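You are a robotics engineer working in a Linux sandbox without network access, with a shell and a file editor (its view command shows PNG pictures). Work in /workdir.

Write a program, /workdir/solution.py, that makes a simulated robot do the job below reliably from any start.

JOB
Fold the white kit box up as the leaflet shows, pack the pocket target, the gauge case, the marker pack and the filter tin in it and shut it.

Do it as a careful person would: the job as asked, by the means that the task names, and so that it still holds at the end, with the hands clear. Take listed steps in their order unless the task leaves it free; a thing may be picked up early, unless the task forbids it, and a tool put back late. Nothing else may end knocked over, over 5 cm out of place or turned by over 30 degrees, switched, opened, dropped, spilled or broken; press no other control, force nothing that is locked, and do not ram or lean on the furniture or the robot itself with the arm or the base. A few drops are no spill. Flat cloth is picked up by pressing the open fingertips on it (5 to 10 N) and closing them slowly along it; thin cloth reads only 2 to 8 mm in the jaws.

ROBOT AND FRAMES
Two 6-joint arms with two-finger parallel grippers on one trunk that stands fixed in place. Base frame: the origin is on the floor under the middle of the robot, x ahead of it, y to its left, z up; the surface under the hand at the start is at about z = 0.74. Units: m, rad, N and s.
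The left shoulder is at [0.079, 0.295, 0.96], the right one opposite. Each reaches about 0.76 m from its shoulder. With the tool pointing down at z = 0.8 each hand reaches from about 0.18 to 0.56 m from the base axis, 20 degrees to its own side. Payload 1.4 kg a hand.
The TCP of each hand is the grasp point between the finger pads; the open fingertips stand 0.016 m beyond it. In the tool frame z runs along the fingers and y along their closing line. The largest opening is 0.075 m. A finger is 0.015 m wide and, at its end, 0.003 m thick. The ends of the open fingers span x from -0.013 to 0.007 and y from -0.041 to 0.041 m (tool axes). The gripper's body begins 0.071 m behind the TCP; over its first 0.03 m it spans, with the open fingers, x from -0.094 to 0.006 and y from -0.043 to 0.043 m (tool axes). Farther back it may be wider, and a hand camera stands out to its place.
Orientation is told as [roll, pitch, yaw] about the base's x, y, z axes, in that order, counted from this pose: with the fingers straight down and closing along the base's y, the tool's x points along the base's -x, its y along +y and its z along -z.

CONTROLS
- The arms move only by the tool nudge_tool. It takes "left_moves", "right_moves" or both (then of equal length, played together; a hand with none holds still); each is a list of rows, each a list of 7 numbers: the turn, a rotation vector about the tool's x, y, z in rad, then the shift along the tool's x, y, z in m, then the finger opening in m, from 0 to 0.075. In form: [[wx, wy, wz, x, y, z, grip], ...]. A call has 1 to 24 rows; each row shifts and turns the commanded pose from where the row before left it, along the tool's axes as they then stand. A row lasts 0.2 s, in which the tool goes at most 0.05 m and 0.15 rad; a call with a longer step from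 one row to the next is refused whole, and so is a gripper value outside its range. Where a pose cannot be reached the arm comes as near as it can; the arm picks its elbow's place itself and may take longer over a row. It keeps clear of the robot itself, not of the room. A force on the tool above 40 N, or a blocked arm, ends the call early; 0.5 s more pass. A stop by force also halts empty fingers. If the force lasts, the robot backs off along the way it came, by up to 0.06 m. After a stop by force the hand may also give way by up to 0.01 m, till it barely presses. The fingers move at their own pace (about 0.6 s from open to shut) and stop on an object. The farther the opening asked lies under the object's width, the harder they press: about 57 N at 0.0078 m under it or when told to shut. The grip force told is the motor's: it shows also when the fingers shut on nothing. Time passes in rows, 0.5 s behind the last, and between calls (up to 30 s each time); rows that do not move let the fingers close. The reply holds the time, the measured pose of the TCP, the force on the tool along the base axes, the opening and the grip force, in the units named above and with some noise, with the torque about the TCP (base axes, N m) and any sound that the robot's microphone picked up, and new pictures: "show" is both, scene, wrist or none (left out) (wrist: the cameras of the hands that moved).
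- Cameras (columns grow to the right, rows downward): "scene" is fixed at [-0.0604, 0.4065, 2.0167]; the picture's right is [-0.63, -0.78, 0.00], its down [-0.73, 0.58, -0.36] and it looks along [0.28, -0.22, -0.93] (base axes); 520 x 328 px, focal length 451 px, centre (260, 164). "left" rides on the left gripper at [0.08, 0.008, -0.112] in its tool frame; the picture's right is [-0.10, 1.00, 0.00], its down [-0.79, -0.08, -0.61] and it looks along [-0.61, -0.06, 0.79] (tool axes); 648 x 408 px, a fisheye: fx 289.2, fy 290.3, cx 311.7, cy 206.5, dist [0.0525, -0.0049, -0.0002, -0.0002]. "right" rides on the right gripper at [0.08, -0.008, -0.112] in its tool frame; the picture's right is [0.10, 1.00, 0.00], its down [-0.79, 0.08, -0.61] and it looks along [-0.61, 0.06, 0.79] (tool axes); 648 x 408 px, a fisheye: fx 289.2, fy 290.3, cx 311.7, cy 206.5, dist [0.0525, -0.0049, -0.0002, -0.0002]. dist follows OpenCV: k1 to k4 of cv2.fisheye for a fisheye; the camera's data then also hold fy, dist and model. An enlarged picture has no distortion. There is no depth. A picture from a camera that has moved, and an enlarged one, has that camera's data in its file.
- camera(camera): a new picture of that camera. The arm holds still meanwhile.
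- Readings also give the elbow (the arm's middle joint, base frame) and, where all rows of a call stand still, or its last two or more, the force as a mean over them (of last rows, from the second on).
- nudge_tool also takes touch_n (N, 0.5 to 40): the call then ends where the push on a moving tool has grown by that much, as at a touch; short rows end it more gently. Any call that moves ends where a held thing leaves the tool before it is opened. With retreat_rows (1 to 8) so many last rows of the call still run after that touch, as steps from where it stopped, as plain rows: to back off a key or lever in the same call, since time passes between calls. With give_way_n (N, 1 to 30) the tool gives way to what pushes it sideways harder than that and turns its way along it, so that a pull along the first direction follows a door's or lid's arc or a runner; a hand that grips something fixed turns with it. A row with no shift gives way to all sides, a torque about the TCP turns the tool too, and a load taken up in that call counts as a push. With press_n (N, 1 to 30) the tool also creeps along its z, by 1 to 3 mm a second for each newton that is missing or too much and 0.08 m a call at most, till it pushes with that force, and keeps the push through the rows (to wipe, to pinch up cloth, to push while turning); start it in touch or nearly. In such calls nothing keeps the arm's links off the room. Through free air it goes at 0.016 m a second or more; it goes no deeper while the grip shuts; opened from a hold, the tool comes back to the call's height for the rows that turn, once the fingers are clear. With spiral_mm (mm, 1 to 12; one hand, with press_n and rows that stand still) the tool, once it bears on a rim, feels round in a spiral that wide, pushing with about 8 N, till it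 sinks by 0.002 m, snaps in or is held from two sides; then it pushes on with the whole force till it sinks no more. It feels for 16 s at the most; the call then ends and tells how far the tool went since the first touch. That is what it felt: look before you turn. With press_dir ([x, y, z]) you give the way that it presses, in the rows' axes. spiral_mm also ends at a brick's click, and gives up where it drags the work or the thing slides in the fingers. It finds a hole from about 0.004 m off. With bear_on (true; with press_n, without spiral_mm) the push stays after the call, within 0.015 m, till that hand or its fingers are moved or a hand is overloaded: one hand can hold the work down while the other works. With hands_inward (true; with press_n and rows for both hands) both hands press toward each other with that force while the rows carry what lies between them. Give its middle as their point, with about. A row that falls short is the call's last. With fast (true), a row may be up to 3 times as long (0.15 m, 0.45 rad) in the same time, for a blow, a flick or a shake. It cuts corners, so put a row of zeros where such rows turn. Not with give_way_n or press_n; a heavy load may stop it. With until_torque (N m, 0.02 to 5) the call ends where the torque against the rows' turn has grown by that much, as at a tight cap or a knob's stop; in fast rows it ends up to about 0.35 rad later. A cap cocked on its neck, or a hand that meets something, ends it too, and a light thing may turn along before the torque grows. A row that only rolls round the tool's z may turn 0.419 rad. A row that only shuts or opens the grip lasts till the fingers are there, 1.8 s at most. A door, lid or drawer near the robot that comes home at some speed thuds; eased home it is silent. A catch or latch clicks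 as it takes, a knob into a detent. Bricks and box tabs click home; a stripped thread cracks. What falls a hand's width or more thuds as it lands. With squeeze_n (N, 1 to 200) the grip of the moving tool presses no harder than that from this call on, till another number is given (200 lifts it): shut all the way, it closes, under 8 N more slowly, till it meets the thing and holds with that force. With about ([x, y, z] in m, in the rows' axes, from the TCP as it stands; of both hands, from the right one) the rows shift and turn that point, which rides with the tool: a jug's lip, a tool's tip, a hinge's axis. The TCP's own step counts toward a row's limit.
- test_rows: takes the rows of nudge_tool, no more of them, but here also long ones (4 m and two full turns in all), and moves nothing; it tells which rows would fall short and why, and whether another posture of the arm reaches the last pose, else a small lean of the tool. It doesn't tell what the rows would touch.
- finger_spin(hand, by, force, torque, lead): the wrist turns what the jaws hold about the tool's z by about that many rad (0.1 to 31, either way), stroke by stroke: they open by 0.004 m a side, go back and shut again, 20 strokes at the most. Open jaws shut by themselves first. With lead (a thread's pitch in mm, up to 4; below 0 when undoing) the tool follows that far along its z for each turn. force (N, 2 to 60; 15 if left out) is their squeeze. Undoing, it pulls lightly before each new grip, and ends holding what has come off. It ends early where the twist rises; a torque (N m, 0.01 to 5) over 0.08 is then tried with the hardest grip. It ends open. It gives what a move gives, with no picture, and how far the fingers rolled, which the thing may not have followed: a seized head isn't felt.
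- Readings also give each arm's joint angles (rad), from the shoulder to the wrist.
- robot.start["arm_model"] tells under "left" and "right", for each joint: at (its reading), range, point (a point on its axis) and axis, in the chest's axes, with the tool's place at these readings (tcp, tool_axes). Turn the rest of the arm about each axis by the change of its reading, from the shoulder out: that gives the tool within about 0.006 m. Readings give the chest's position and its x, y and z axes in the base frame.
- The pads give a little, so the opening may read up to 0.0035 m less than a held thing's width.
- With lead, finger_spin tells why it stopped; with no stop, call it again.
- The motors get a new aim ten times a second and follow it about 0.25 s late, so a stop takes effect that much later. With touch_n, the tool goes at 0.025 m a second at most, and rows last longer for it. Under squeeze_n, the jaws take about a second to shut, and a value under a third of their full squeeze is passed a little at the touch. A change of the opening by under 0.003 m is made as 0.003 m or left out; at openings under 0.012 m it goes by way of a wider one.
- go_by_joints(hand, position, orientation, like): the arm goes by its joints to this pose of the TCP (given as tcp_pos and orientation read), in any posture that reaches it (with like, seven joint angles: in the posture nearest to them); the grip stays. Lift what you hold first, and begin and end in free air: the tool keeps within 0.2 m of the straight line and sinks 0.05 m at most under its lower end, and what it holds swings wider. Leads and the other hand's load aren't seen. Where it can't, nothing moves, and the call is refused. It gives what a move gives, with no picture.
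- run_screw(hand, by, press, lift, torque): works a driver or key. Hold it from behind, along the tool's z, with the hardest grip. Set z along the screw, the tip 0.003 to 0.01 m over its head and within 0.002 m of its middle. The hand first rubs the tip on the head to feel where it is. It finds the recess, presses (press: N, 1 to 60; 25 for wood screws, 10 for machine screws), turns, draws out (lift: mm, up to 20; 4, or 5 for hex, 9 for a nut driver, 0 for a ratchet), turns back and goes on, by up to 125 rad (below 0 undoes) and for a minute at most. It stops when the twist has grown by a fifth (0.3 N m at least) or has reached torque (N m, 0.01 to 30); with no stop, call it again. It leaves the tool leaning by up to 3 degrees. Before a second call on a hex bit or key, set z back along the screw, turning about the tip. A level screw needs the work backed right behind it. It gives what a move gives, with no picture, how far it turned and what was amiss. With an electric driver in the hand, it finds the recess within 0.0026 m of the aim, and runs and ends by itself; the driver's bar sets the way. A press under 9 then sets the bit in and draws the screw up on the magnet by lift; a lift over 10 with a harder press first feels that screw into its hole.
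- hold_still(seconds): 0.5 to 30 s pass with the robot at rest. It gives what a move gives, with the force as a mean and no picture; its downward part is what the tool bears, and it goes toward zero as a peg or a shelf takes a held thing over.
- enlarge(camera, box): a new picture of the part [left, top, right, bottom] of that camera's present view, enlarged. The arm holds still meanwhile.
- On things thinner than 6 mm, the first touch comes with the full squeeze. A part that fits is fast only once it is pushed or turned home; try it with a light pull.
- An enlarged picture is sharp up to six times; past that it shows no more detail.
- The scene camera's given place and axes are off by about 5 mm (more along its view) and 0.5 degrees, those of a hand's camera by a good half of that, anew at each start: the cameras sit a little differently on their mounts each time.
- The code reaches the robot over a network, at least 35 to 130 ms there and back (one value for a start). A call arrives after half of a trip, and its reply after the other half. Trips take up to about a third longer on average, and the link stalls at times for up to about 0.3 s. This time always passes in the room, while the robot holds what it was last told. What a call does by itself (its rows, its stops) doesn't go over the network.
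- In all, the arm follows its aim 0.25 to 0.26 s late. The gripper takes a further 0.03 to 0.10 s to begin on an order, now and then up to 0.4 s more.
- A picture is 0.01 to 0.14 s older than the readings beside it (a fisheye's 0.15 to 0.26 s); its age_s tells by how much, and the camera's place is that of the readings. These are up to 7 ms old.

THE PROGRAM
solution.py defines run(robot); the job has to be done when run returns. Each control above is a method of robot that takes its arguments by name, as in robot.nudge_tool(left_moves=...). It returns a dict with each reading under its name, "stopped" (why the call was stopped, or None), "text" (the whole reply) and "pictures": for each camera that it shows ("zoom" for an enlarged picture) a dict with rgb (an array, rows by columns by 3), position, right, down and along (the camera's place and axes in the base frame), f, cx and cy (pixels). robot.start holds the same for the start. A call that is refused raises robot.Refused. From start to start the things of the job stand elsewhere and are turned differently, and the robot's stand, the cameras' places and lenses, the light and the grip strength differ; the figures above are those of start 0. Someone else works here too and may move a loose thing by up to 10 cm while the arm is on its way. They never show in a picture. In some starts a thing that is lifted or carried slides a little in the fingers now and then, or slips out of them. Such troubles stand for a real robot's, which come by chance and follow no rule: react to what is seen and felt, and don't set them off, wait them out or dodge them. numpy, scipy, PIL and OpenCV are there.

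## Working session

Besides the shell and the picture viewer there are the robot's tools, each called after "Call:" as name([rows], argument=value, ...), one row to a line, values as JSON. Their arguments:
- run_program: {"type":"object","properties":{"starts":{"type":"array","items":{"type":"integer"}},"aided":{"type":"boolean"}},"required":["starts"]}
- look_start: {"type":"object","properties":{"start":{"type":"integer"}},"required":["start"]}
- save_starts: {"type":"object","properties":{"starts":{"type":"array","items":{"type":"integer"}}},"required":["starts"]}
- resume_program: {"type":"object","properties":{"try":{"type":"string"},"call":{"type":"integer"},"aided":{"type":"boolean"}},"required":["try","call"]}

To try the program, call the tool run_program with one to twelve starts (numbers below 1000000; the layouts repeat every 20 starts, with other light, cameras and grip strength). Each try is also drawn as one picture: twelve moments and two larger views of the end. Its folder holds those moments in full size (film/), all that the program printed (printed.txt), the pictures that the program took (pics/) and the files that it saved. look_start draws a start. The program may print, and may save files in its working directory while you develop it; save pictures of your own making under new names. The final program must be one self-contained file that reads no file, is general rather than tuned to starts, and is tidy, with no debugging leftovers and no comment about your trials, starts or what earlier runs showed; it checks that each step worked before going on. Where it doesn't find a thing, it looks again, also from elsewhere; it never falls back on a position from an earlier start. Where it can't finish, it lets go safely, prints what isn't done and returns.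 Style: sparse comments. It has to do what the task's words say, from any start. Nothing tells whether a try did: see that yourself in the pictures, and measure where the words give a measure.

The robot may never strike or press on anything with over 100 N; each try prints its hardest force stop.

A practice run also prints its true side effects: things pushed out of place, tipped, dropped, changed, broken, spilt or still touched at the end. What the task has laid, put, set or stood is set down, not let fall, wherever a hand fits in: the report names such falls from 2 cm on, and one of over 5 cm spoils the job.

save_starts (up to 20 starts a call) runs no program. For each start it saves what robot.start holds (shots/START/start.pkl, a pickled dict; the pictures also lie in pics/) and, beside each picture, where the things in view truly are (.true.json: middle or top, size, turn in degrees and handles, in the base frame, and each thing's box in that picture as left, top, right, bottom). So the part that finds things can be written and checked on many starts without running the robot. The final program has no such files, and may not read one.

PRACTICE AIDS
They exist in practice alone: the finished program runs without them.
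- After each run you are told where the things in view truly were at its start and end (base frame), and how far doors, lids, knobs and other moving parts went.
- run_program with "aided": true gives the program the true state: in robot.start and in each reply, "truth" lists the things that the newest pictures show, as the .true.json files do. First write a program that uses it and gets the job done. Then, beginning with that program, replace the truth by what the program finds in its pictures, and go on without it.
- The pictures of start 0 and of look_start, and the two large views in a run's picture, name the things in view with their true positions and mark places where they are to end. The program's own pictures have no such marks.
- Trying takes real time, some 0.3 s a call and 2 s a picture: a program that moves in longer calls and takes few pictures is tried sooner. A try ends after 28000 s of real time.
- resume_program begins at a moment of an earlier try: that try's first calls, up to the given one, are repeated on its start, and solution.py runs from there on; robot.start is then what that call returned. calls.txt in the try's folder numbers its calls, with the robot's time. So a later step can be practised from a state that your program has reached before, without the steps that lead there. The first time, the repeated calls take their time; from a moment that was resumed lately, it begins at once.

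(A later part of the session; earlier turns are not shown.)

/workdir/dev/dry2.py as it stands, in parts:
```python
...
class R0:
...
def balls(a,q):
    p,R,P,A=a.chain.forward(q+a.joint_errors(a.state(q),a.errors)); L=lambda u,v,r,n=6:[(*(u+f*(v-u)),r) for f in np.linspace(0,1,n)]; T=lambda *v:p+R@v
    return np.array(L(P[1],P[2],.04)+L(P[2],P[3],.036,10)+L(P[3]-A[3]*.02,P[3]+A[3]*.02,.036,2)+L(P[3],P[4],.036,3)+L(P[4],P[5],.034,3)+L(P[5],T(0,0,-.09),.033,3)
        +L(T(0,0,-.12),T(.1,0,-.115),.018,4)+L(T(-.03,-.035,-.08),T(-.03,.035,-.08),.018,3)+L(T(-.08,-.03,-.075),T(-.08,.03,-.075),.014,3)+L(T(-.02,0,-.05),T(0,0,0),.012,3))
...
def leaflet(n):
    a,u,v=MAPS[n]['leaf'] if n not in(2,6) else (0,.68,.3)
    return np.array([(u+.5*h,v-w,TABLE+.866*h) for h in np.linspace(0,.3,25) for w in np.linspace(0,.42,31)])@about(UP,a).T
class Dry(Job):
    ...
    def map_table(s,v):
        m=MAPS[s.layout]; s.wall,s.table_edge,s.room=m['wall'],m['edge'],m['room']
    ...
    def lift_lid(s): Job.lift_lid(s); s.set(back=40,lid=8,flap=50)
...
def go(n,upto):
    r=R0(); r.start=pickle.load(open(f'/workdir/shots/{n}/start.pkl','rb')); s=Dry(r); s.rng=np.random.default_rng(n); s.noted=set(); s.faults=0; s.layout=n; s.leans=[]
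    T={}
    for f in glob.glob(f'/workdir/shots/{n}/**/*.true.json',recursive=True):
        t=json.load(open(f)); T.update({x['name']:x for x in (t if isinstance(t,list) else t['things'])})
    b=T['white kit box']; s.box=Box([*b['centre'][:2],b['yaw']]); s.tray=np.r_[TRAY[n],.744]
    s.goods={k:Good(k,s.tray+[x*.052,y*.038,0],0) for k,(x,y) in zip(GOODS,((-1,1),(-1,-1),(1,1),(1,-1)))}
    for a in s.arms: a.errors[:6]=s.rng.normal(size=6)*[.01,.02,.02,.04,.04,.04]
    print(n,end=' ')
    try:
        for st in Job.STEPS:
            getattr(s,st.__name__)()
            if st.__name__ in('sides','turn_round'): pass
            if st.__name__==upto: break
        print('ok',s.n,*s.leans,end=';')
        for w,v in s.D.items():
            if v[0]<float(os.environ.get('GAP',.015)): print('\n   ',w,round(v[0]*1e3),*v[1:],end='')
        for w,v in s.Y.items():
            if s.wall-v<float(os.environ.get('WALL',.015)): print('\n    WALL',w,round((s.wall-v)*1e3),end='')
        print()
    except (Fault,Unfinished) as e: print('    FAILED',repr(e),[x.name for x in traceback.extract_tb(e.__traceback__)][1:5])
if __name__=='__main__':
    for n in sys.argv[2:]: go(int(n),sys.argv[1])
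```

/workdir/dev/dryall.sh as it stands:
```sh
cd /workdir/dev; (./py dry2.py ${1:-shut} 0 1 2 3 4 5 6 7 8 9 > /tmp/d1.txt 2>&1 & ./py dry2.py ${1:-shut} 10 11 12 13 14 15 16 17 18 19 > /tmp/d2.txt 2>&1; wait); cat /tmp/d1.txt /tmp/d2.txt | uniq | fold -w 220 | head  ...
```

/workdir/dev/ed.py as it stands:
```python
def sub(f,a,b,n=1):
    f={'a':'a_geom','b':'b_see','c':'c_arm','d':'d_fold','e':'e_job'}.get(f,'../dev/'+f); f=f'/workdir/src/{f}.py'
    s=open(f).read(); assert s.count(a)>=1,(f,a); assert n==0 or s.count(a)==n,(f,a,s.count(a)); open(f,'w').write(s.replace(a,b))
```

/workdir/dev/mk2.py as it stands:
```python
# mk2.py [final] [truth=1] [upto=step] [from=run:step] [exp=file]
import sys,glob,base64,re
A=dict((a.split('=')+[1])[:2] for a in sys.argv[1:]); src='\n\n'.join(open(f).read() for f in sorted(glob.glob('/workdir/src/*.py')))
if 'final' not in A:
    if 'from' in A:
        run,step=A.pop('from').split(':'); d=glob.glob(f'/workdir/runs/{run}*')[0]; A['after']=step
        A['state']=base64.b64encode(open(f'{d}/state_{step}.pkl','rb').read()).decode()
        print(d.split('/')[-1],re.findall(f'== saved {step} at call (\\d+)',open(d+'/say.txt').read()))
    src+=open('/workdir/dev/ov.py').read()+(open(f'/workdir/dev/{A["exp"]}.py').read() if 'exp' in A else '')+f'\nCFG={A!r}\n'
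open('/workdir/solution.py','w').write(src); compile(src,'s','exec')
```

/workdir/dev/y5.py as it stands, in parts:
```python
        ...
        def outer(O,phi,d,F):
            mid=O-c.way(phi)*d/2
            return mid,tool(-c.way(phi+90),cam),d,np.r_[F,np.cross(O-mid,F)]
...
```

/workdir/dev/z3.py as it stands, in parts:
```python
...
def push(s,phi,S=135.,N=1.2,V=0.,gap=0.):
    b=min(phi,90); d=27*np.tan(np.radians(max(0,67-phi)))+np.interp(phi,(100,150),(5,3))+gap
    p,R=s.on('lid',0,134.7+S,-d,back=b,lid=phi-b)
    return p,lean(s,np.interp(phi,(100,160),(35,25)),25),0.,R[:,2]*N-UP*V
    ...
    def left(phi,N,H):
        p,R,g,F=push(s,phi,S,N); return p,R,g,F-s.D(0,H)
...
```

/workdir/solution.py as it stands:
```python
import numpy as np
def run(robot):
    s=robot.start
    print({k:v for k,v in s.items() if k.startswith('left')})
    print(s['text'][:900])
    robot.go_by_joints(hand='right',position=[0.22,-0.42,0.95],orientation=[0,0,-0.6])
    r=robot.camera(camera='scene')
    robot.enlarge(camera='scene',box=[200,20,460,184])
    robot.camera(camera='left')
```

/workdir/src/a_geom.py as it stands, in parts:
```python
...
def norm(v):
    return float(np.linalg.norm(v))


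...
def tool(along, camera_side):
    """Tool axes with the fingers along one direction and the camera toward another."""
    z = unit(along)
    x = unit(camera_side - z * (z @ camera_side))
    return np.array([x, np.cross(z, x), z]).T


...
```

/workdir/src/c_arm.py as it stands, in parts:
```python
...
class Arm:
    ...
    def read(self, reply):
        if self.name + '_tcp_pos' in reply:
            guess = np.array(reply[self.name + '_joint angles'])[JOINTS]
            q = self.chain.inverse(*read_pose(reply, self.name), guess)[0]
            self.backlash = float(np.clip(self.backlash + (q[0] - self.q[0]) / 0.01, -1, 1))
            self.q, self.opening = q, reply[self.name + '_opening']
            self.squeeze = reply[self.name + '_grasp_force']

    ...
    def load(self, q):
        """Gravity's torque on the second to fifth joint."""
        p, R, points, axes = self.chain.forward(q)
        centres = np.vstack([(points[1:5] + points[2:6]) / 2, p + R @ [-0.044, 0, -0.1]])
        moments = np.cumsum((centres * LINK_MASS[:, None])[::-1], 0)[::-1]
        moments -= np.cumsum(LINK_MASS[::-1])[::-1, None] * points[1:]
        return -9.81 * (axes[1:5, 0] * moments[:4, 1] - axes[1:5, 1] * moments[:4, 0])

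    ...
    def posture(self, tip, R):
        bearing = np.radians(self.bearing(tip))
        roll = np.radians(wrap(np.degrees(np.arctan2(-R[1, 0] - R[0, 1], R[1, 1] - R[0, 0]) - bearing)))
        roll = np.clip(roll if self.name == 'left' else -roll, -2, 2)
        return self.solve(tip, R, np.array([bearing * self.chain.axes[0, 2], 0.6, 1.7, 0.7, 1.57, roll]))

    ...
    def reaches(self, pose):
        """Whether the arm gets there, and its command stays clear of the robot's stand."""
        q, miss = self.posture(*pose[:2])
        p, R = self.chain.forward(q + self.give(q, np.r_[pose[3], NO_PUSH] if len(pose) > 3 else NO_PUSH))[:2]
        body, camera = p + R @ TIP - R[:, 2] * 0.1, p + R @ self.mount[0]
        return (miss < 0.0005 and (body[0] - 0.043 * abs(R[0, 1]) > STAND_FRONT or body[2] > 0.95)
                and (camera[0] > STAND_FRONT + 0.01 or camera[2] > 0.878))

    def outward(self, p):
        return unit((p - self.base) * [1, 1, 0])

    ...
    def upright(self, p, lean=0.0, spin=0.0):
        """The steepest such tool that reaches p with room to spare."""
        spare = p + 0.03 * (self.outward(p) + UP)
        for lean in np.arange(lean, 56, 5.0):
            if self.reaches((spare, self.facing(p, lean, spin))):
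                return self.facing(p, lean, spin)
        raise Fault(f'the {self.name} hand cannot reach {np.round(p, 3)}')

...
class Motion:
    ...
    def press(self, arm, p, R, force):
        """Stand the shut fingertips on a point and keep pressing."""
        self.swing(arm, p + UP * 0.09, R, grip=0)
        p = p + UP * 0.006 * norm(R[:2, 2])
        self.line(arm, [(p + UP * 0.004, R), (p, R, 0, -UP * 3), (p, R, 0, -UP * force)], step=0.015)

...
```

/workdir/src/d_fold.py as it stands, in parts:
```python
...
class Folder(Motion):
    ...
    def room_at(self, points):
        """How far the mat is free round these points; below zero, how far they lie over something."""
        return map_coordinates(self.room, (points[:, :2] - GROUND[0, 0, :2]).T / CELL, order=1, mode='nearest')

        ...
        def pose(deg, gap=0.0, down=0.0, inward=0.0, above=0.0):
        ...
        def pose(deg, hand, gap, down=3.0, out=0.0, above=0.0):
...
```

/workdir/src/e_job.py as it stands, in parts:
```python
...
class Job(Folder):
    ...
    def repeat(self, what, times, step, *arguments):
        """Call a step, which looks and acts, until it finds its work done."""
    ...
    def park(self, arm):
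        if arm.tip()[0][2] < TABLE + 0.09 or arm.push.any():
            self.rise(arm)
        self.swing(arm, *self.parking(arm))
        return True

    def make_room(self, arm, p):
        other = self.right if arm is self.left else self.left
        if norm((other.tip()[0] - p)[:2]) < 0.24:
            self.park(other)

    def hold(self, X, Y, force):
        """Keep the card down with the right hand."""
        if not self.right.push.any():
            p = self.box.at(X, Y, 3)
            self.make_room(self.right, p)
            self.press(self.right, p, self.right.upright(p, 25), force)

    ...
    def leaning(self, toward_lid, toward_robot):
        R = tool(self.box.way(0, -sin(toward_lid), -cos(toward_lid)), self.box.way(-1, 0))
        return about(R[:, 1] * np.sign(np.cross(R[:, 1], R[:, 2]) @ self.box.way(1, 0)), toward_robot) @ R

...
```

Call:
resume_program(try="117_start192", call=309, aided=true)

```text
start 192: the program ran to its end; ended at 791 s after 4 calls; force stops 1, the hardest at 40 N; side effects: none; picture: runs/119_start192/film.png
truly, at the start (base frame, m): white kit box middle [0.35, 0.171, 0.741], turned 173.0 degrees; pocket target middle [0.293, -0.234, 0.752], turned -90.0 degrees; white kit box inside top [0.35, 0.169, 0.743], turned 173.0 degrees; gauge case middle [0.293, -0.31, 0.754], turned -90.0 degrees; marker pack middle [0.397, -0.234, 0.753], turned -90.0 degrees; filter tin middle [0.397, -0.31, 0.753], turned -90.0 degrees; kit goods tray middle [0.345, -0.272, 0.746], turned -90.0 degrees; white kit box back wall middle [0.337, 0.061, 0.741], turned to -0.0 degrees (shut 90.0, open 0.0); white kit box right back ear middle [0.222, 0.075, 0.741], turned to 0.0 degrees (shut 90.0, open 0.0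); white kit box lid middle [0.325, -0.044, 0.741], turned to 0.0 degrees (shut 90.0, open 0.0); white kit box lid flap middle [0.313, -0.144, 0.741], turned to 0.0 degrees (shut 90.0, open 0.0); white kit box left back ear middle [0.452, 0.048, 0.741], turned to 0.0 degrees (shut 90.0, open 0.0); white kit box right side middle [0.235, 0.184, 0.741], turned to 0.0 degrees (shut 90.0, open 0.0); white kit box right lid wing middle [0.219, -0.035, 0.741], turned to 0.0 degrees (shut 90.0, open 0.0); white kit box left side middle [0.465, 0.157, 0.741], turned to 0.0 degrees (shut 90.0, open 0.0); white kit box left lid wing middle [0.429, -0.06, 0.741], turned to 0.0 degrees (shut 90.0, open 0.0)
truly, at the end (base frame, m): white kit box middle [0.386, 0.084, 0.742], turned 2.0 degrees; pocket target middle [0.293, -0.234, 0.752], turned -90.0 degrees; gauge case middle [0.293, -0.31, 0.754], turned -90.0 degrees; marker pack middle [0.397, -0.234, 0.753], turned -90.0 degrees; filter tin middle [0.397, -0.31, 0.753], turned -90.0 degrees; white kit box right lid wing middle [0.483, 0.307, 0.748], turned to 19.5 degrees (shut 90.0, open 0.0); white kit box lid middle [0.378, 0.3, 0.741], turned to 0.1 degrees (shut 90.0, open 0.0); white kit box right back ear middle [0.447, 0.17, 0.765], turned to 88.0 degrees (shut 90.0, open 0.0); white kit box lid flap middle [0.374, 0.401, 0.742], turned to 0.3 degrees (shut 90.0, open 0.0); white kit box back wall middle [0.382, 0.195, 0.742], turned to -0.1 degrees (shut 90.0, open 0.0); white kit box right side middle [0.478, 0.087, 0.766], turned to 90.4 degrees (shut 90.0, open 0.0); white kit box left lid wing middle [0.273, 0.299, 0.742], turned to 0.2 degrees (shut 90.0, open 0.0); white kit box left back ear middle [0.318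, 0.165, 0.766], turned to 88.2 degrees (shut 90.0, open 0.0); kit box leaflet middle [0.646, 0.076, 0.873], turned -83.0 degrees; kit goods tray middle [0.345, -0.272, 0.746], turned -90.0 degrees; white kit box left side middle [0.294, 0.08, 0.766], turned to 89.1 degrees (shut 90.0, open 0.0)
truly, parts that move: white kit box back wall turns from 90 (shut) to 0 (open) degrees: -0 at the start, -0.4 to 0.8 on the way, -0.1 at the end; white kit box right back ear turns from 90 (shut) to 0 (open) degrees: 0 at the start, -48.8 to 155.1 on the way, 88 at the end; white kit box lid turns from 90 (shut) to 0 (open) degrees: 0 at the start, -0.2 to 0.1 on the way, 0.1 at the end; white kit box lid flap turns from 90 (shut) to 0 (open) degrees: 0 at the start, -0.1 to 0.7 on the way, 0.3 at the end; white kit box left back ear turns from 90 (shut) to 0 (open) degrees: 0 at the start, -77 to 155.3 on the way, 88.2 at the end; white kit box right side turns from 90 (shut) to 0 (open) degrees: 0 at the start, 0 to 154.8 on the way, 90.4 at the end; white kit box right lid wing turns from 90 (shut) to 0 (open) degrees: 0 at the start, 0 to 47.3 on the way, 19.5 at the end; white kit box left side turns from 90 (shut) to 0 (open) degrees: 0 at the start, 0 to 162.9 on the way, 89.1 at the end
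{'left_tcp_pos': [0.5127, 0.315, 0.7857], 'left_orientation': [-0.15, 0.012, -1.604], 'left_contact_force': [1.0, -1.0, -0.1], 'left_torque': [0.0, -0.01, -0.01], 'left_opening': 0.0203, 'left_grasp_force': 0.0, 'left_joint angles': [0.066, 1.033, 0.0, 1.07, 1.19, 1.578, -1.536], 'left_elbow': [0.3061, 0.283, 1.0948], "left joints allow a turn about the tool's z of": [0.349, -3.665]}
time_s: 789.0
left_tcp_pos: [0.5127, 0.315, 0.7857]
left_orientation: [-0.15, 0.012, -1.604]
left_contact_force: [1.0, -1.0, -0.1]
left_torque: [0.0, -0.01, -0.01]
left_opening: 0.0203
left_grasp_force: 0.0
left_joint angles: [0.066, 1.033, 0.0, 1.07, 1.19, 1.578, -1.536]
left_elbow: [0.3061, 0.283, 1.0948]
right_tcp_pos: [0.284, -0.2477, 0.9449]
right_orientation: [0.018, -0.019, 0.26]
right_contact_force: [-1.1, 0.7, 0.0]
right_torque: [0.0, 0.01, 0.01]
right_opening: 0.0
right_grasp_force: 38.3
right_joint angles: [0.223, 0.0, 0.0, 1.963, 1.159, 1.552, -0.037]
right_elbow: [0.08, -0.2961, 1.2242]
left joints allow a turn about the tool's z of: [0.349, -3.665]
the left forearm leant on something, up to 20 N
chest position: [-0.0, 0.0002, 0.9599]
chest axes: [[1.0, 0.0, 0.0], [0.0, 1.0, 0.0], [0.0, 0.0, 1.0]]
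stops so far: 3, the hardest at 40 N
stopped in row 4 (left hand): the arm was
```

```bash
cd /workdir; ls runs/119_start192/pics | tail -12; python3 - <<'E'
import cv2,glob,numpy as np
P=sorted(glob.glob('/workdir/runs/119_start192/pics/*.png'))[-3:]
ims=[cv2.resize(cv2.imread(p),(648,408)) for p in P]
cv2.imwrite('/tmp/v3.png',np.vstack([np.hstack(ims[:2]),np.hstack([ims[2],ims[2]*0])]))
E
grep -rh "leant" runs/*/printed.txt runs/*/say.txt 2>/dev/null | cut -c1-120 | sort | uniq -c | sort -rn | head
```

```text
364_scene.json
364_scene.png
365_zoom.json
365_zoom.png
366_left.json
366_left.png
      1 the left forearm leant on something, up to 20 N
```

View /tmp/v3.png

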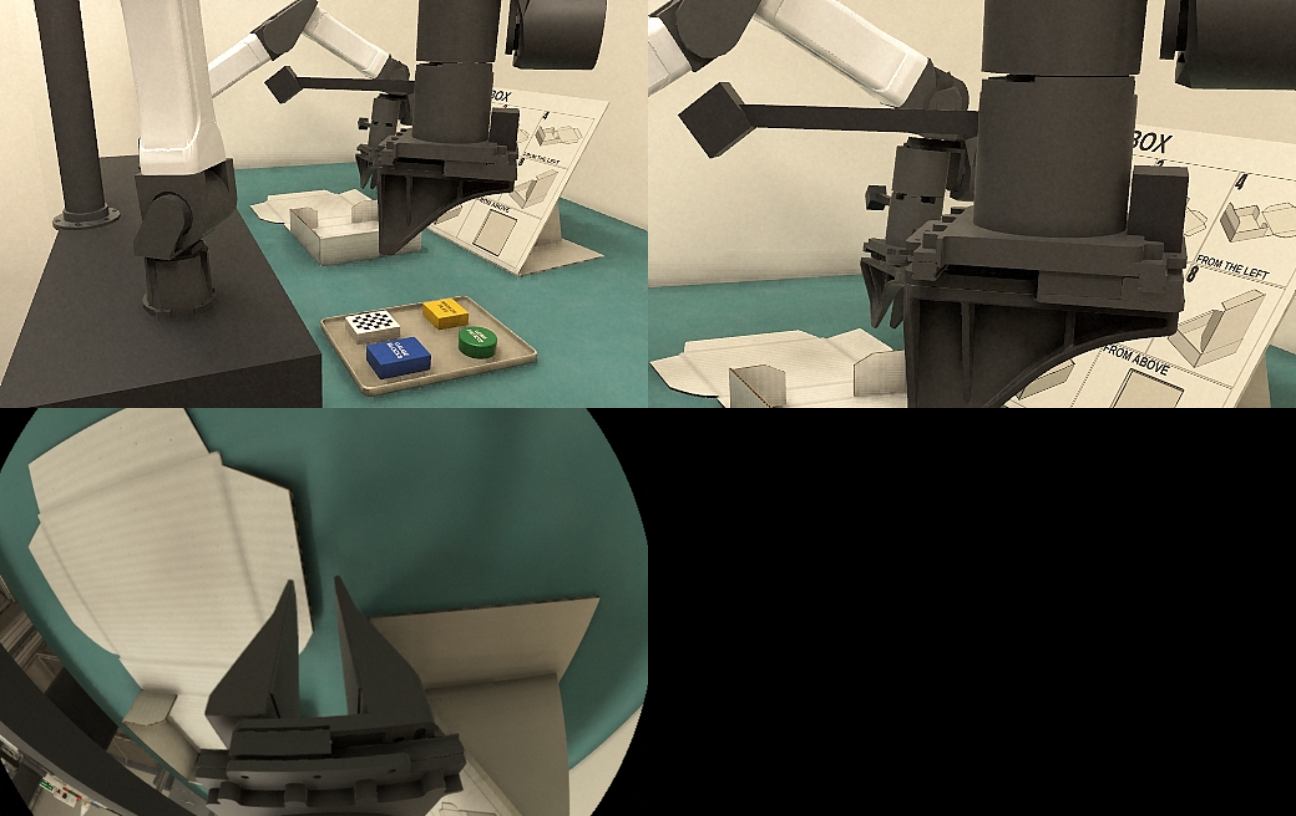

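```bash
cd /workdir/dev; cat > /tmp/e5.py <<'E'
from ed import sub
sub('dry2',"+L(T(-.02,0,-.05),T(0,0,0),.012,3))","+L(T(-.02,0,-.05),T(0,0,0),.012,3)+L(P[4],P[4]+A[4]*.04,.031,3))")
sub('dry2',"+['fing']*3","+['fing']*3+['mot']*3")
sub('dry2',"ymax=max(P[3:,1].max()+.04,P[3,1]+.05,H[:,1].max())","ymax=max((balls(a,q)@[0,1,0,1]).max(),H[:,1].max())")
sub('ov',"""        say(t,ch,r.get('heard') or '',""","""        t+=''.join(' ## '+x for x in r['text'].split('\\n') if not re.match(r'(time_s|left_|right_|chest |stops so far|stopped|heard|(left|right) joints allow|picture)',x) and x.strip())[:200]
        say(t,ch,r.get('heard') or '',""")
E
PYTHONPATH=. python3 /tmp/e5.py; N=120 GAP=0.02 bash dryall.sh | grep -v lift_lid
```

```text
0 ok 532 sideL16 sideR10 roll19 wingR13 wingL7 flap25;
    LEAF side.take.take 17 left mot
    LEAF tuck.take.take 8 left mot
1 ok 517 sideL7 sideR7 roll25 wingR7 wingL16 flap25;
2 ok 532 sideR25 sideL4 roll22 wingR7 wingL10 flap25;
3 ok 532 sideR25 sideL7 roll25 wingR13 wingL4 flap25;
4 ok 517 sideR25 sideL10 roll25 wingR10 wingL16 flap25;
5 ok 532 sideR25 sideL10 roll25 wingR13 wingL10 flap25;
6 ok 532 sideR25 sideL7 roll25 wingR10 wingL10 flap25;
7 ok 532 sideL10 sideR7 roll25 wingR10 wingL4 flap25;
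8 ok 532 sideL7 sideR7 roll25 wingR7 wingL10 flap25;
9 ok 517 sideL4 sideR7 roll25 wingR13 wingL7 flap25;
10 ok 533 sideR25 sideL10 roll25 wingR10 wingL19 flap25;
    WALL front.take.take -6
11 ok 517 sideL1 sideR7 roll25 wingR10 wingL16 flap25;
12 ok 518 sideL13 sideR7 roll22 wingR4 wingL25 flap25;
    LEAF tuck.lever.lever 14 left mot
    LEAF tuck.take.take -4 left mot
    LEAF tuck.crush.crush 11 left body
    WALL front.take.take -25
13 ok 517 sideL4 sideR10 roll25 wingR10 wingL16 flap25;
14 ok 517 sideL1 sideR4 roll25 wingR7 wingL4 flap25;
15 ok 532 sideR25 sideL10 roll25 wingR7 wingL16 flap25;
16 ok 532 sideR25 sideL10 roll25 wingR10 wingL10 flap25;
17 ok 533 sideL7 sideR7 roll25 wingR7 wingL16 flap25;
    WALL front.take.take -13
18 ok 531 sideL13 sideR7 roll16 wingR10 wingL16 flap25;
    LEAF tuck.lever.lever 17 left mot
    LEAF tuck.take.take -14 left mot
    LEAF tuck.crush.crush 12 left mot
19 ok 533 sideR16 sideL10 roll25 wingR10 wingL4 flap25;
    WALL front.take.take -20
```

```bash
cd /workdir/dev; cat > /tmp/e6.py <<'E'
from ed import sub
sub('d','''        """Whether the hand reaches a pose with its body clear of things that rise as steeply as the leaflet."""
        corners = pose[0] + np.array(list(product((-0.094, 0.006), (-0.043, 0.043), [-0.085]))) @ pose[1].T
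        return (self.room_at(corners) + (corners[:, 2] - TABLE) * 0.57).min() > 0.01 and self.left.reaches(pose)
''','''        """Whether the hand reaches a pose with its body and wrist motor clear of the wall and the leaning leaflet."""
        p, R = pose[:2]
        body, wrist = p + np.array(list(product((-0.094, 0.006), (-0.043, 0.043), [-0.085]))) @ R.T, p - R[:, 2] * 0.18
        points = np.vstack([body, wrist + tool(R[:, 2], self.left.outward(wrist))[:, 0] * 0.08])
        room = self.room_at(points - np.outer(points[:, 2] - TABLE, (0.57, 0, 0)))
        return room[:4].min() > 0.01 and room[4] > 0.055 and self.left.reaches(pose)
''')
sub('e','''        self.hold(0, 0, 10)
        self.lift_lid()''','''        self.park(self.left)
        self.hold_base(0)
        self.lift_lid()''')
sub('e','''    def hold(self, X, Y, force):
        """Keep the card down with the right hand."""
        if not self.right.push.any():
            p = self.box.at(X, Y, 3)
            self.make_room(self.right, p)
            self.press(self.right, p, self.right.upright(p, 25), force)
''','''    def hold_flap(self):
        """Keep the card down with the right hand at the lid's end."""
        if not self.right.push.any():
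            p = self.box.at(0, 316, 3)
            self.make_room(self.right, p)
            self.press(self.right, p, self.right.upright(p, 25), 9)

    def hold_base(self, X):
        """Keep the box down with the right hand, leaning away from the lid and the other arm."""
        self.press(self.right, self.box.at(X, -3), self.leaning(-42, 10), 10)
''')
sub('e',"self.hold(0, 316, 9)","self.hold_flap()",2)
sub('e',"            self.press(right, box.at(lane, -3), self.leaning(-42, 10), 10)\n","            self.hold_base(lane)\n")
sub('e',"((0.42, 0.3, 0.95), (0.4, 0.55, 0.95), (0.25, 0.5, 0.97))".replace('((','[(').replace('))',')]'),"[(0.42, 0.3, 0.95), (0.4, 0.5, 0.96), (0.26, 0.48, 0.97)]")
E
PYTHONPATH=. python3 /tmp/e6.py; N=120 GAP=0.03 WALL=0.04 bash dryall.sh
```

```text
0 ok 532 sideL13 sideR10 roll19 wingR10 wingL7 flap25;
    LEAF side.take.take 28 left mot
    LEAF tuck.take.take 18 left mot
    LEAF back.place 27 left mot
    LEAF back.place.set_grip 27 left mot
    LEAF back.place.carry.carry 30 left mot
1 ok 517 sideL4 sideR7 roll25 wingR7 wingL16 flap25;
    LEAF tuck.take.take 25 left mot
2 ok 532 sideR25 sideL4 roll22 wingR7 wingL10 flap25;
3 ok 532 sideR25 sideL7 roll25 wingR13 wingL4 flap25;
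4 ok 517 sideR25 sideL10 roll25 wingR10 wingL16 flap25;
5 ok 532 sideR25 sideL10 roll25 wingR13 wingL10 flap25;
6 ok 532 sideR25 sideL7 roll25 wingR10 wingL10 flap25;
7 ok 532 sideL10 sideR7 roll25 wingR10 wingL4 flap25;
8 ok 532 sideL7 sideR7 roll25 wingR7 wingL10 flap25;
9 ok 517 sideL4 sideR7 roll25 wingR10 wingL7 flap25;
    LEAF side.take.take 21 left mot
10 ok 533 sideR25 sideL10 roll16 wingR10 wingL19 flap25;
    WALL front.take.take 33
11 ok 517 sideL1 sideR7 roll25 wingR10 wingL16 flap25;
12 ok 518 sideL10 sideR7 roll10 wingR4 wingL25 flap25;
    LEAF tuck.lever.lever 14 left mot
    LEAF tuck.take.take -4 left mot
    LEAF tuck.crush.crush 11 left body
    WALL front.take.take 29
    WALL front.roll_in 20
13 ok 517 sideL4 sideR10 roll25 wingR10 wingL16 flap25;
14 ok 517 sideL1 sideR4 roll25 wingR7 wingL4 flap25;
15 ok 532 sideR25 sideL10 roll25 wingR7 wingL16 flap25;
16 ok 532 sideR25 sideL10 roll25 wingR10 wingL10 flap25;
17 ok 533 sideL7 sideR7 roll16 wingR7 wingL16 flap25;
    WALL front.take.take 26
18 ok 531 sideL7 sideR7 roll16 wingR10 wingL16 flap25;
    LEAF tuck.lever.lever 17 left mot
    LEAF tuck.take.take -14 left mot
    LEAF tuck.crush.crush 12 left mot
19 ok 533 sideR16 sideL10 roll13 wingR10 wingL4 flap25;
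    WALL front.take.take 34
    WALL front.roll_in 40
```

```bash
cd /workdir/dev; cat > /tmp/e7.py <<'E'
from ed import sub
sub('d','''        points = np.vstack([body, wrist + tool(R[:, 2], self.left.outward(wrist))[:, 0] * 0.08])
        room = self.room_at(points - np.outer(points[:, 2] - TABLE, (0.57, 0, 0)))
        return room[:4].min() > 0.01 and room[4] > 0.055 and self.left.reaches(pose)
''','''        points = np.vstack([body, wrist + tool(R[:, 2], self.left.outward(wrist))[:, 0] * 0.08])
        room = np.array([self.room_at(points - np.outer(points[:, 2] - TABLE, (0.57, slant, 0))) for slant in (0, 0.2)])
        return room[:, :4].min() > 0.01 and room[:, 4].min() > 0.055 and self.left.reaches(pose)
''')
sub('e','''        for name, X in (('wingR', 126.4), ('wingL', -126.4)):
            self.repeat('a wing does not stand', 24, self.tuck, name, (X, 230), self.box.way(0, 1), 89.5)''','''        for name, edge in (('wingR', (126.4, 252)), ('wingL', (-126.4, 230))):
            self.repeat('a wing does not stand', 24, self.tuck, name, edge, self.box.way(0, 1), 89.5)''')
E
PYTHONPATH=. python3 /tmp/e7.py; N=120 GAP=0.03 WALL=0.03 bash dryall.sh
```

```text
0 ok 532 sideL13 sideR10 roll19 wingR10 wingL7 flap25;
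    LEAF side.take.take 28 left mot
    LEAF tuck.take.take 24 left mot
    LEAF back.place 27 left mot
    LEAF back.place.set_grip 27 left mot
    LEAF back.place.carry.carry 30 left mot
1 ok 517 sideL4 sideR7 roll25 wingR7 wingL16 flap25;
    LEAF tuck.take.take 27 left mot
2 ok 532 sideR25 sideL4 roll22 wingR7 wingL10 flap25;
3 ok 532 sideR25 sideL7 roll25 wingR13 wingL4 flap25;
4 ok 517 sideR25 sideL10 roll25 wingR10 wingL16 flap25;
5 ok 532 sideR25 sideL10 roll25 wingR13 wingL10 flap25;
6 ok 532 sideR25 sideL7 roll25 wingR10 wingL10 flap25;
7 ok 532 sideL10 sideR7 roll25 wingR10 wingL4 flap25;
8 ok 532 sideL7 sideR7 roll25 wingR7 wingL10 flap25;
9 ok 517 sideL4 sideR7 roll25 wingR10 wingL7 flap25;
    LEAF side.take.take 21 left mot
10 ok 533 sideR25 sideL10 roll16 wingR10 wingL19 flap25;
11 ok 517 sideL1 sideR7 roll25 wingR10 wingL16 flap25;
12 ok 518 sideL10 sideR7 roll10 wingR1 wingL25 flap25;
    LEAF tuck.lever.lever 15 left mot
    LEAF tuck.take.take 8 left mot
    LEAF tuck.crush.crush 26 left body
    WALL front.take.take 29
    WALL front.roll_in 20
13 ok 517 sideL4 sideR10 roll25 wingR10 wingL16 flap25;
14 ok 517 sideL1 sideR4 roll25 wingR7 wingL4 flap25;
15 ok 532 sideR25 sideL10 roll25 wingR10 wingL16 flap25;
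16 ok 532 sideR25 sideL10 roll25 wingR10 wingL10 flap25;
17 ok 533 sideL7 sideR7 roll16 wingR7 wingL16 flap25;
    WALL front.take.take 26
18 ok 531 sideL7 sideR7 roll16 wingR7 wingL16 flap25;
    LEAF tuck.lever.lever 16 left mot
    LEAF tuck.take.take -4 left mot
    LEAF tuck.crush.crush 25 left body
19 ok 533 sideR16 sideL10 roll13 wingR10 wingL4 flap25;
```

```bash
cd /workdir/dev; cat > w10.py <<'E'
import sys; sys.argv=['x']
exec(open('dry2.py').read().replace("if __name__=='__main__':","if 0:"))
n=18
r=R0(); r.start=pickle.load(open(f'/workdir/shots/{n}/start.pkl','rb')); s=Dry(r); s.layout=n; s.map_table(0); a=s.left; LF=leaflet(n)
for lean in (0,5,10):
  for y in (.30,.32,.34,.36):
    p=np.array([.497,y,.75]); R=tool(np.array([-sin(lean),0,-cos(lean)]),np.array([0,1.,0])); q,_=a.posture(p,R); b=balls(a,q)
    d=np.linalg.norm(b[:,None,:3]-LF,axis=-1).min(1)-b[:,3]
    wrist=p-R[:,2]*.18; m=wrist+tool(R[:,2],a.outward(wrist))[:,0]*.08
    print(lean,y,b[-1,:3],m,round(d[-1],3),[s.room_at((m-(m[2]-TABLE)*np.array([.57,sl,0]))[None]) for sl in (0,.2)],s.room_at(np.array([[.528,.266,0]])))
E
./py w10.py
```

```text
0 0.3 [0.576 0.248 0.931] [0.577 0.3   0.93 ] 0.03 [array([0.068]), array([0.061])] [-0.001]
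0 0.32 [0.576 0.272 0.931] [0.577 0.324 0.93 ] 0.024 [array([0.082]), array([0.063])] [-0.001]
0 0.34 [0.577 0.295 0.931] [0.577 0.347 0.93 ] 0.02 [array([0.099]), array([0.073])] [-0.001]
0 0.36 [0.576 0.319 0.931] [0.576 0.371 0.93 ] 0.025 [array([0.118]), array([0.088])] [-0.001]
5 0.3 [0.592 0.248 0.923] [0.592 0.3   0.922] 0.013 [array([0.051]), array([0.042])] [-0.001]
5 0.32 [0.592 0.272 0.923] [0.592 0.324 0.922] 0.007 [array([0.068]), array([0.045])] [-0.001]
5 0.34 [0.592 0.295 0.923] [0.592 0.347 0.922] 0.003 [array([0.088]), array([0.058])] [-0.001]
5 0.36 [0.592 0.319 0.923] [0.592 0.371 0.922] 0.009 [array([0.109]), array([0.077])] [-0.001]
10 0.3 [0.606 0.249 0.914] [0.607 0.3   0.913] -0.004 [array([0.037]), array([0.022])] [-0.001]
10 0.32 [0.607 0.272 0.914] [0.607 0.323 0.913] -0.009 [array([0.058]), array([0.029])] [-0.001]
10 0.34 [0.607 0.295 0.914] [0.607 0.347 0.913] -0.014 [array([0.08]), array([0.048])] [-0.001]
10 0.36 [0.607 0.319 0.914] [0.606 0.37  0.913] -0.003 [array([0.102]), array([0.069])] [-0.001]
```

```bash
cd /workdir/dev; cat > /tmp/e8.py <<'E'
from ed import sub
sub('d','''        body, wrist = p + np.array(list(product((-0.094, 0.006), (-0.043, 0.043), [-0.085]))) @ R.T, p - R[:, 2] * 0.18
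''','''        body = p + np.array(list(product((-0.094, 0.006), (-0.043, 0.043), [-0.085]))) @ R.T
        wrist = p + R @ [-0.044, 0, -0.18]
''')
sub('e','''        for name, edge in (('wingR', (126.4, 252)), ('wingL', (-126.4, 230))):
            self.repeat('a wing does not stand', 24, self.tuck, name, edge, self.box.way(0, 1), 89.5)''','''        for name, edge, side in (('wingR', (126.4, 240), -1), ('wingL', (-126.4, 230), 1)):
            self.repeat('a wing does not stand', 24, self.tuck, name, edge, self.box.way(0, side), 89.5)''')
E
PYTHONPATH=. python3 /tmp/e8.py; N=120 GAP=0.03 WALL=0.03 bash dryall.sh
```

```text
0 ok 532 sideL10 sideR10 roll19 wingR13 wingL7 flap25;
    LEAF back.place 27 left mot
    LEAF back.place.set_grip 27 left mot
    LEAF back.place.carry.carry 30 left mot
1 ok 517 sideL4 sideR7 roll25 wingR7 wingL16 flap25;
2 ok 532 sideR25 sideL4 roll22 wingR7 wingL10 flap25;
3 ok 532 sideR25 sideL7 roll25 wingR13 wingL4 flap25;
4 ok 517 sideR25 sideL10 roll25 wingR10 wingL16 flap25;
5 ok 532 sideR25 sideL10 roll25 wingR13 wingL10 flap25;
6 ok 532 sideR25 sideL7 roll25 wingR10 wingL10 flap25;
7 ok 532 sideL10 sideR7 roll25 wingR10 wingL4 flap25;
8 ok 532 sideL7 sideR7 roll25 wingR7 wingL10 flap25;
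9 ok 517 sideL1 sideR7 roll25 wingR10 wingL7 flap25;
    LEAF tuck.take.take 28 left mot
10 ok 533 sideR25 sideL10 roll16 wingR10 wingL19 flap25;
11 ok 517 sideL1 sideR7 roll25 wingR10 wingL16 flap25;
12 ok 518 sideL13 sideR7 roll10 wingR10 wingL25 flap25;
    LEAF side.take.take 27 left mot
    LEAF tuck.crush.crush 17 left body
    WALL front.take.take 29
    WALL front.roll_in 20
13 ok 517 sideL4 sideR10 roll25 wingR7 wingL16 flap25;
14 ok 517 sideL1 sideR4 roll25 wingR7 wingL4 flap25;
15 ok 532 sideR25 sideL10 roll25 wingR10 wingL16 flap25;
16 ok 532 sideR25 sideL10 roll25 wingR10 wingL10 flap25;
17 ok 533 sideL7 sideR7 roll16 wingR7 wingL16 flap25;
    WALL front.take.take 26
18 ok 531 sideL10 sideR7 roll16 wingR10 wingL16 flap25;
    LEAF tuck.crush.crush 18 left body
19 ok 533 sideR16 sideL10 roll13 wingR10 wingL4 flap25;
```

```bash
cd /workdir/dev; python3 mk2.py strict=25
```

```text
(no output)
```

Call:
run_program(starts=[150,172,157,178,179,160,162,165,149,144], aided=true)

```text
start 150: the program ran to its end; ended at 1164 s after 459 calls; force stops 1, the hardest at 40 N; side effects: none; picture: runs/120_start150/film.png
truly, at the start (base frame, m): white kit box middle [0.439, 0.117, 0.741], turned 170.0 degrees; pocket target middle [0.393, -0.284, 0.752], turned -90.0 degrees; white kit box inside top [0.439, 0.115, 0.743], turned 170.0 degrees; gauge case middle [0.393, -0.36, 0.754], turned -90.0 degrees; marker pack middle [0.497, -0.284, 0.753], turned -90.0 degrees; filter tin middle [0.497, -0.36, 0.753], turned -90.0 degrees; white kit box right back ear middle [0.306, 0.029, 0.741], turned to 0.0 degrees (shut 90.0, open 0.0); white kit box right lid wing middle [0.296, -0.08, 0.741], turned to 0.0 degrees (shut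 90.0, open 0.0); white kit box right side middle [0.325, 0.137, 0.741], turned to 0.0 degrees (shut 90.0, open 0.0); white kit box back wall middle [0.419, 0.008, 0.741], turned to -0.0 degrees (shut 90.0, open 0.0); white kit box lid middle [0.401, -0.096, 0.741], turned to 0.0 degrees (shut 90.0, open 0.0); white kit box lid flap middle [0.383, -0.196, 0.741], turned to 0.0 degrees (shut 90.0, open 0.0); white kit box right front ear middle [0.346, 0.248, 0.741], turned to -0.0 degrees (shut 90.0, open 0.0); white kit box left back ear middle [0.533, -0.012, 0.741], turned to 0.0 degrees (shut 90.0, open 0.0); white kit box left lid wing middle [0.504, -0.118, 0.741], turned to 0.0 degrees (shut 90.0, open 0.0); white kit box front wall middle [0.459, 0.226, 0.741], turned to -0.0 degrees (shut 90.0, open 0.0)
truly, at the end (base frame, m): white kit box middle [0.396, 0.067, 0.741], turned -2.0 degrees; white kit box inside top [0.396, 0.068, 0.743], turned -2.0 degrees; kit goods tray middle [0.445, -0.322, 0.746], turned -90.0 degrees; white kit box left front ear middle [0.331, -0.015, 0.766], turned to 89.6 degrees (shut 90.0, open 0.0); white kit box wall top middle [0.393, -0.017, 0.79], turned to 81.0 degrees (shut 90.0, open 0.0); white kit box front wall middle [0.393, -0.02, 0.766], turned to 89.5 degrees (shut 90.0, open 0.0); white kit box inner wall middle [0.393, -0.013, 0.767], turned to 98.1 degrees (shut 90.0, open 0.0); white kit box lid flap middle [0.393, -0.009, 0.763], turned to 85.0 degrees (shut 90.0, open 0.0); white kit box left side middle [0.304, 0.069, 0.766], turned to 89.6 degrees (shut 90.0, open 0.0); white kit box left lid wing middle [0.31, 0.074, 0.767], turned to 92.7 degrees (shut 90.0, open 0.0); white kit box lid middle [0.396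, 0.074, 0.786], turned to 94.8 degrees (shut 90.0, open 0.0); white kit box right lid wing middle [0.481, 0.069, 0.768], turned to 95.9 degrees (shut 90.0, open 0.0); white kit box right side middle [0.487, 0.064, 0.766], turned to 90.2 degrees (shut 90.0, open 0.0); white kit box left back ear middle [0.333, 0.152, 0.766], turned to 89.6 degrees (shut 90.0, open 0.0)
truly, parts that move: white kit box right back ear turns from 90 (shut) to 0 (open) degrees: 0 at the start, -78.8 to 154.8 on the way, 89.5 at the end; white kit box right lid wing turns from 90 (shut) to 0 (open) degrees: 0 at the start, 0 to 172 on the way, 95.9 at the end; white kit box right side turns from 90 (shut) to 0 (open) degrees: 0 at the start, 0 to 162.9 on the way, 90.2 at the end; white kit box back wall turns from 90 (shut) to 0 (open) degrees: -0 at the start, -1.1 to 90.5 on the way, 90.5 at the end; white kit box lid turns from 90 (shut) to 0 (open) degrees: 0 at the start, -0.4 to 94.8 on the way, 94.8 at the end; white kit box lid flap turns from 90 (shut) to 0 (open) degrees: 0 at the start, -0.1 to 128 on the way, 85 at the end; white kit box right front ear turns from 90 (shut) to 0 (open) degrees: -0 at the start, -78.5 to 155.3 on the way, 89.6 at the end; white kit box left back ear turns from 90 (shut) to 0 (open) degrees: 0 at the start, -24.9 to 154.5 on the way, 89.6 at the end

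start 172: the program ran to its end; ended at 1258 s after 483 calls; force stops 0; side effects: none; picture: runs/120_start172/film.png
truly, at the start (base frame, m): white kit box middle [0.35, 0.171, 0.741], turned 173.0 degrees; pocket target middle [0.293, -0.234, 0.752], turned -90.0 degrees; white kit box inside top [0.35, 0.169, 0.743], turned 173.0 degrees; gauge case middle [0.293, -0.31, 0.754], turned -90.0 degrees; marker pack middle [0.397, -0.234, 0.753], turned -90.0 degrees; filter tin middle [0.397, -0.31, 0.753], turned -90.0 degrees; white kit box right back ear middle [0.222, 0.075, 0.741], turned to 0.0 degrees (shut 90.0, open 0.0); white kit box back wall middle [0.337, 0.061, 0.741], turned to -0.0 degrees (shut 90.0, open 0.0); white kit box right lid wing middle [0.219, -0.035, 0.741], turned to 0.0 degrees (shut 90.0, open 0.0); white kit box lid middle [0.325, -0.044, 0.741], turned to 0.0 degrees (shut 90.0, open 0.0); kit goods tray middle [0.345, -0.272, 0.746], turned -90.0 degrees; white kit box lid flap middle [0.313, -0.144, 0.741], turned to 0.0 degrees (shut 90.0, open 0.0); white kit box right side middle [0.235, 0.184, 0.741], turned to 0.0 degrees (shut 90.0, open 0.0); white kit box left back ear middle [0.452, 0.048, 0.741], turned to 0.0 degrees (shut 90.0, open 0.0); white kit box left lid wing middle [0.429, -0.06, 0.741], turned to 0.0 degrees (shut 90.0, open 0.0); white kit box left side middle [0.465, 0.157, 0.741], turned to 0.0 degrees (shut 90.0, open 0.0)
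truly, at the end (base frame, m): white kit box middle [0.387, 0.085, 0.741], turned 0.0 degrees; pocket target middle [0.346, 0.12, 0.751], turned -1.0 degrees; white kit box inside top [0.387, 0.086, 0.743], turned 0.0 degrees; kit goods tray middle [0.345, -0.272, 0.746], turned -90.0 degrees; white kit box wall top middle [0.387, 0.001, 0.79], turned to 82.9 degrees (shut 90.0, open 0.0); white kit box front wall middle [0.387, -0.002, 0.766], turned to 89.4 degrees (shut 90.0, open 0.0); white kit box inner wall middle [0.387, 0.005, 0.767], turned to 96.2 degrees (shut 90.0, open 0.0); white kit box lid flap middle [0.387, 0.009, 0.764], turned to 85.1 degrees (shut 90.0, open 0.0); white kit box left side middle [0.296, 0.085, 0.766], turned to 89.6 degrees (shut 90.0, open 0.0); white kit box left lid wing middle [0.302, 0.089, 0.768], turned to 94.9 degrees (shut 90.0, open 0.0); white kit box lid middle [0.387, 0.092, 0.786], turned to 94.6 degrees (shut 90.0, open 0.0); white kit box right side middle [0.479, 0.084, 0.766], turned to 90.0 degrees (shut 90.0, open 0.0); white kit box right lid wing middle [0.473, 0.089, 0.768], turned to 95.1 degrees (shut 90.0, open 0.0); white kit box left back ear middle [0.323, 0.168, 0.766], turned to 89.4 degrees (shut 90.0, open 0.0); white kit box back wall middle [0.387, 0.172, 0.766], turned to 87.5 degrees (shut 90.0, open 0.0)
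truly, parts that move: white kit box right back ear turns from 90 (shut) to 0 (open) degrees: 0 at the start, -29.6 to 154.9 on the way, 89.5 at the end; white kit box back wall turns from 90 (shut) to 0 (open) degrees: -0 at the start, -0.8 to 90.5 on the way, 87.5 at the end; white kit box right lid wing turns from 90 (shut) to 0 (open) degrees: 0 at the start, 0 to 170.9 on the way, 95.1 at the end; white kit box lid turns from 90 (shut) to 0 (open) degrees: 0 at the start, -0.6 to 94.8 on the way, 94.6 at the end; white kit box lid flap turns from 90 (shut) to 0 (open) degrees: 0 at the start, -0.1 to 127.7 on the way, 85.1 at the end; white kit box right side turns from 90 (shut) to 0 (open) degrees: 0 at the start, 0 to 148.6 on the way, 90 at the end; white kit box left back ear turns from 90 (shut) to 0 (open) degrees: 0 at the start, -78.3 to 155 on the way, 89.4 at the end; white kit box left lid wing turns from 90 (shut) to 0 (open) degrees: 0 at the start, 0 to 169.7 on the way, 94.9 at the end

start 157: the program ran to its end; ended at 1268 s after 512 calls; force stops 0; side effects: none; picture: runs/120_start157/film.png
truly, at the start (base frame, m): white kit box middle [0.394, 0.13, 0.741], turned -162.0 degrees; pocket target middle [0.343, -0.284, 0.752], turned -90.0 degrees; white kit box inside top [0.394, 0.128, 0.743], turned -162.0 degrees; gauge case middle [0.343, -0.36, 0.754], turned -90.0 degrees; marker pack middle [0.447, -0.284, 0.753], turned -90.0 degrees; filter tin middle [0.447, -0.36, 0.753], turned -90.0 degrees; white kit box right side middle [0.284, 0.094, 0.741], turned to 0.0 degrees (shut 90.0, open 0.0); white kit box right back ear middle [0.319, -0.011, 0.741], turned to 0.0 degrees (shut 90.0, open 0.0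); kit goods tray middle [0.395, -0.322, 0.746], turned -90.0 degrees; white kit box back wall middle [0.428, 0.025, 0.741], turned to -0.0 degrees (shut 90.0, open 0.0); white kit box right front ear middle [0.249, 0.2, 0.741], turned to -0.0 degrees (shut 90.0, open 0.0); white kit box right lid wing middle [0.362, -0.112, 0.741], turned to 0.0 degrees (shut 90.0, open 0.0); white kit box front wall middle [0.359, 0.235, 0.741], turned to -0.0 degrees (shut 90.0, open 0.0); white kit box lid flap middle [0.493, -0.172, 0.741], turned to 0.0 degrees (shut 90.0, open 0.0); white kit box lid middle [0.461, -0.076, 0.741], turned to 0.0 degrees (shut 90.0, open 0.0); white kit box wall top middle [0.351, 0.261, 0.741], turned to -0.0 degrees (shut 90.0, open 0.0)
truly, at the end (base frame, m): white kit box middle [0.418, 0.072, 0.741], turned 2.0 degrees; pocket target middle [0.374, 0.107, 0.751], turned -87.0 degrees; white kit box inside top [0.418, 0.073, 0.743], turned 2.0 degrees; kit goods tray middle [0.395, -0.322, 0.746], turned -90.0 degrees; white kit box wall top middle [0.421, -0.012, 0.79], turned to 82.1 degrees (shut 90.0, open 0.0); white kit box front wall middle [0.421, -0.015, 0.766], turned to 89.5 degrees (shut 90.0, open 0.0); white kit box inner wall middle [0.421, -0.008, 0.767], turned to 97.0 degrees (shut 90.0, open 0.0); white kit box lid flap middle [0.421, -0.003, 0.763], turned to 85.0 degrees (shut 90.0, open 0.0); white kit box left side middle [0.327, 0.069, 0.766], turned to 89.6 degrees (shut 90.0, open 0.0); white kit box left lid wing middle [0.332, 0.074, 0.768], turned to 93.1 degrees (shut 90.0, open 0.0); white kit box lid middle [0.418, 0.079, 0.786], turned to 94.7 degrees (shut 90.0, open 0.0); white kit box right lid wing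 middle [0.503, 0.079, 0.768], turned to 96.4 degrees (shut 90.0, open 0.0); white kit box right side middle [0.51, 0.074, 0.766], turned to 90.1 degrees (shut 90.0, open 0.0); white kit box left back ear middle [0.351, 0.153, 0.766], turned to 89.6 degrees (shut 90.0, open 0.0); white kit box back wall middle [0.416, 0.159, 0.766], turned to 87.5 degrees (shut 90.0, open 0.0)
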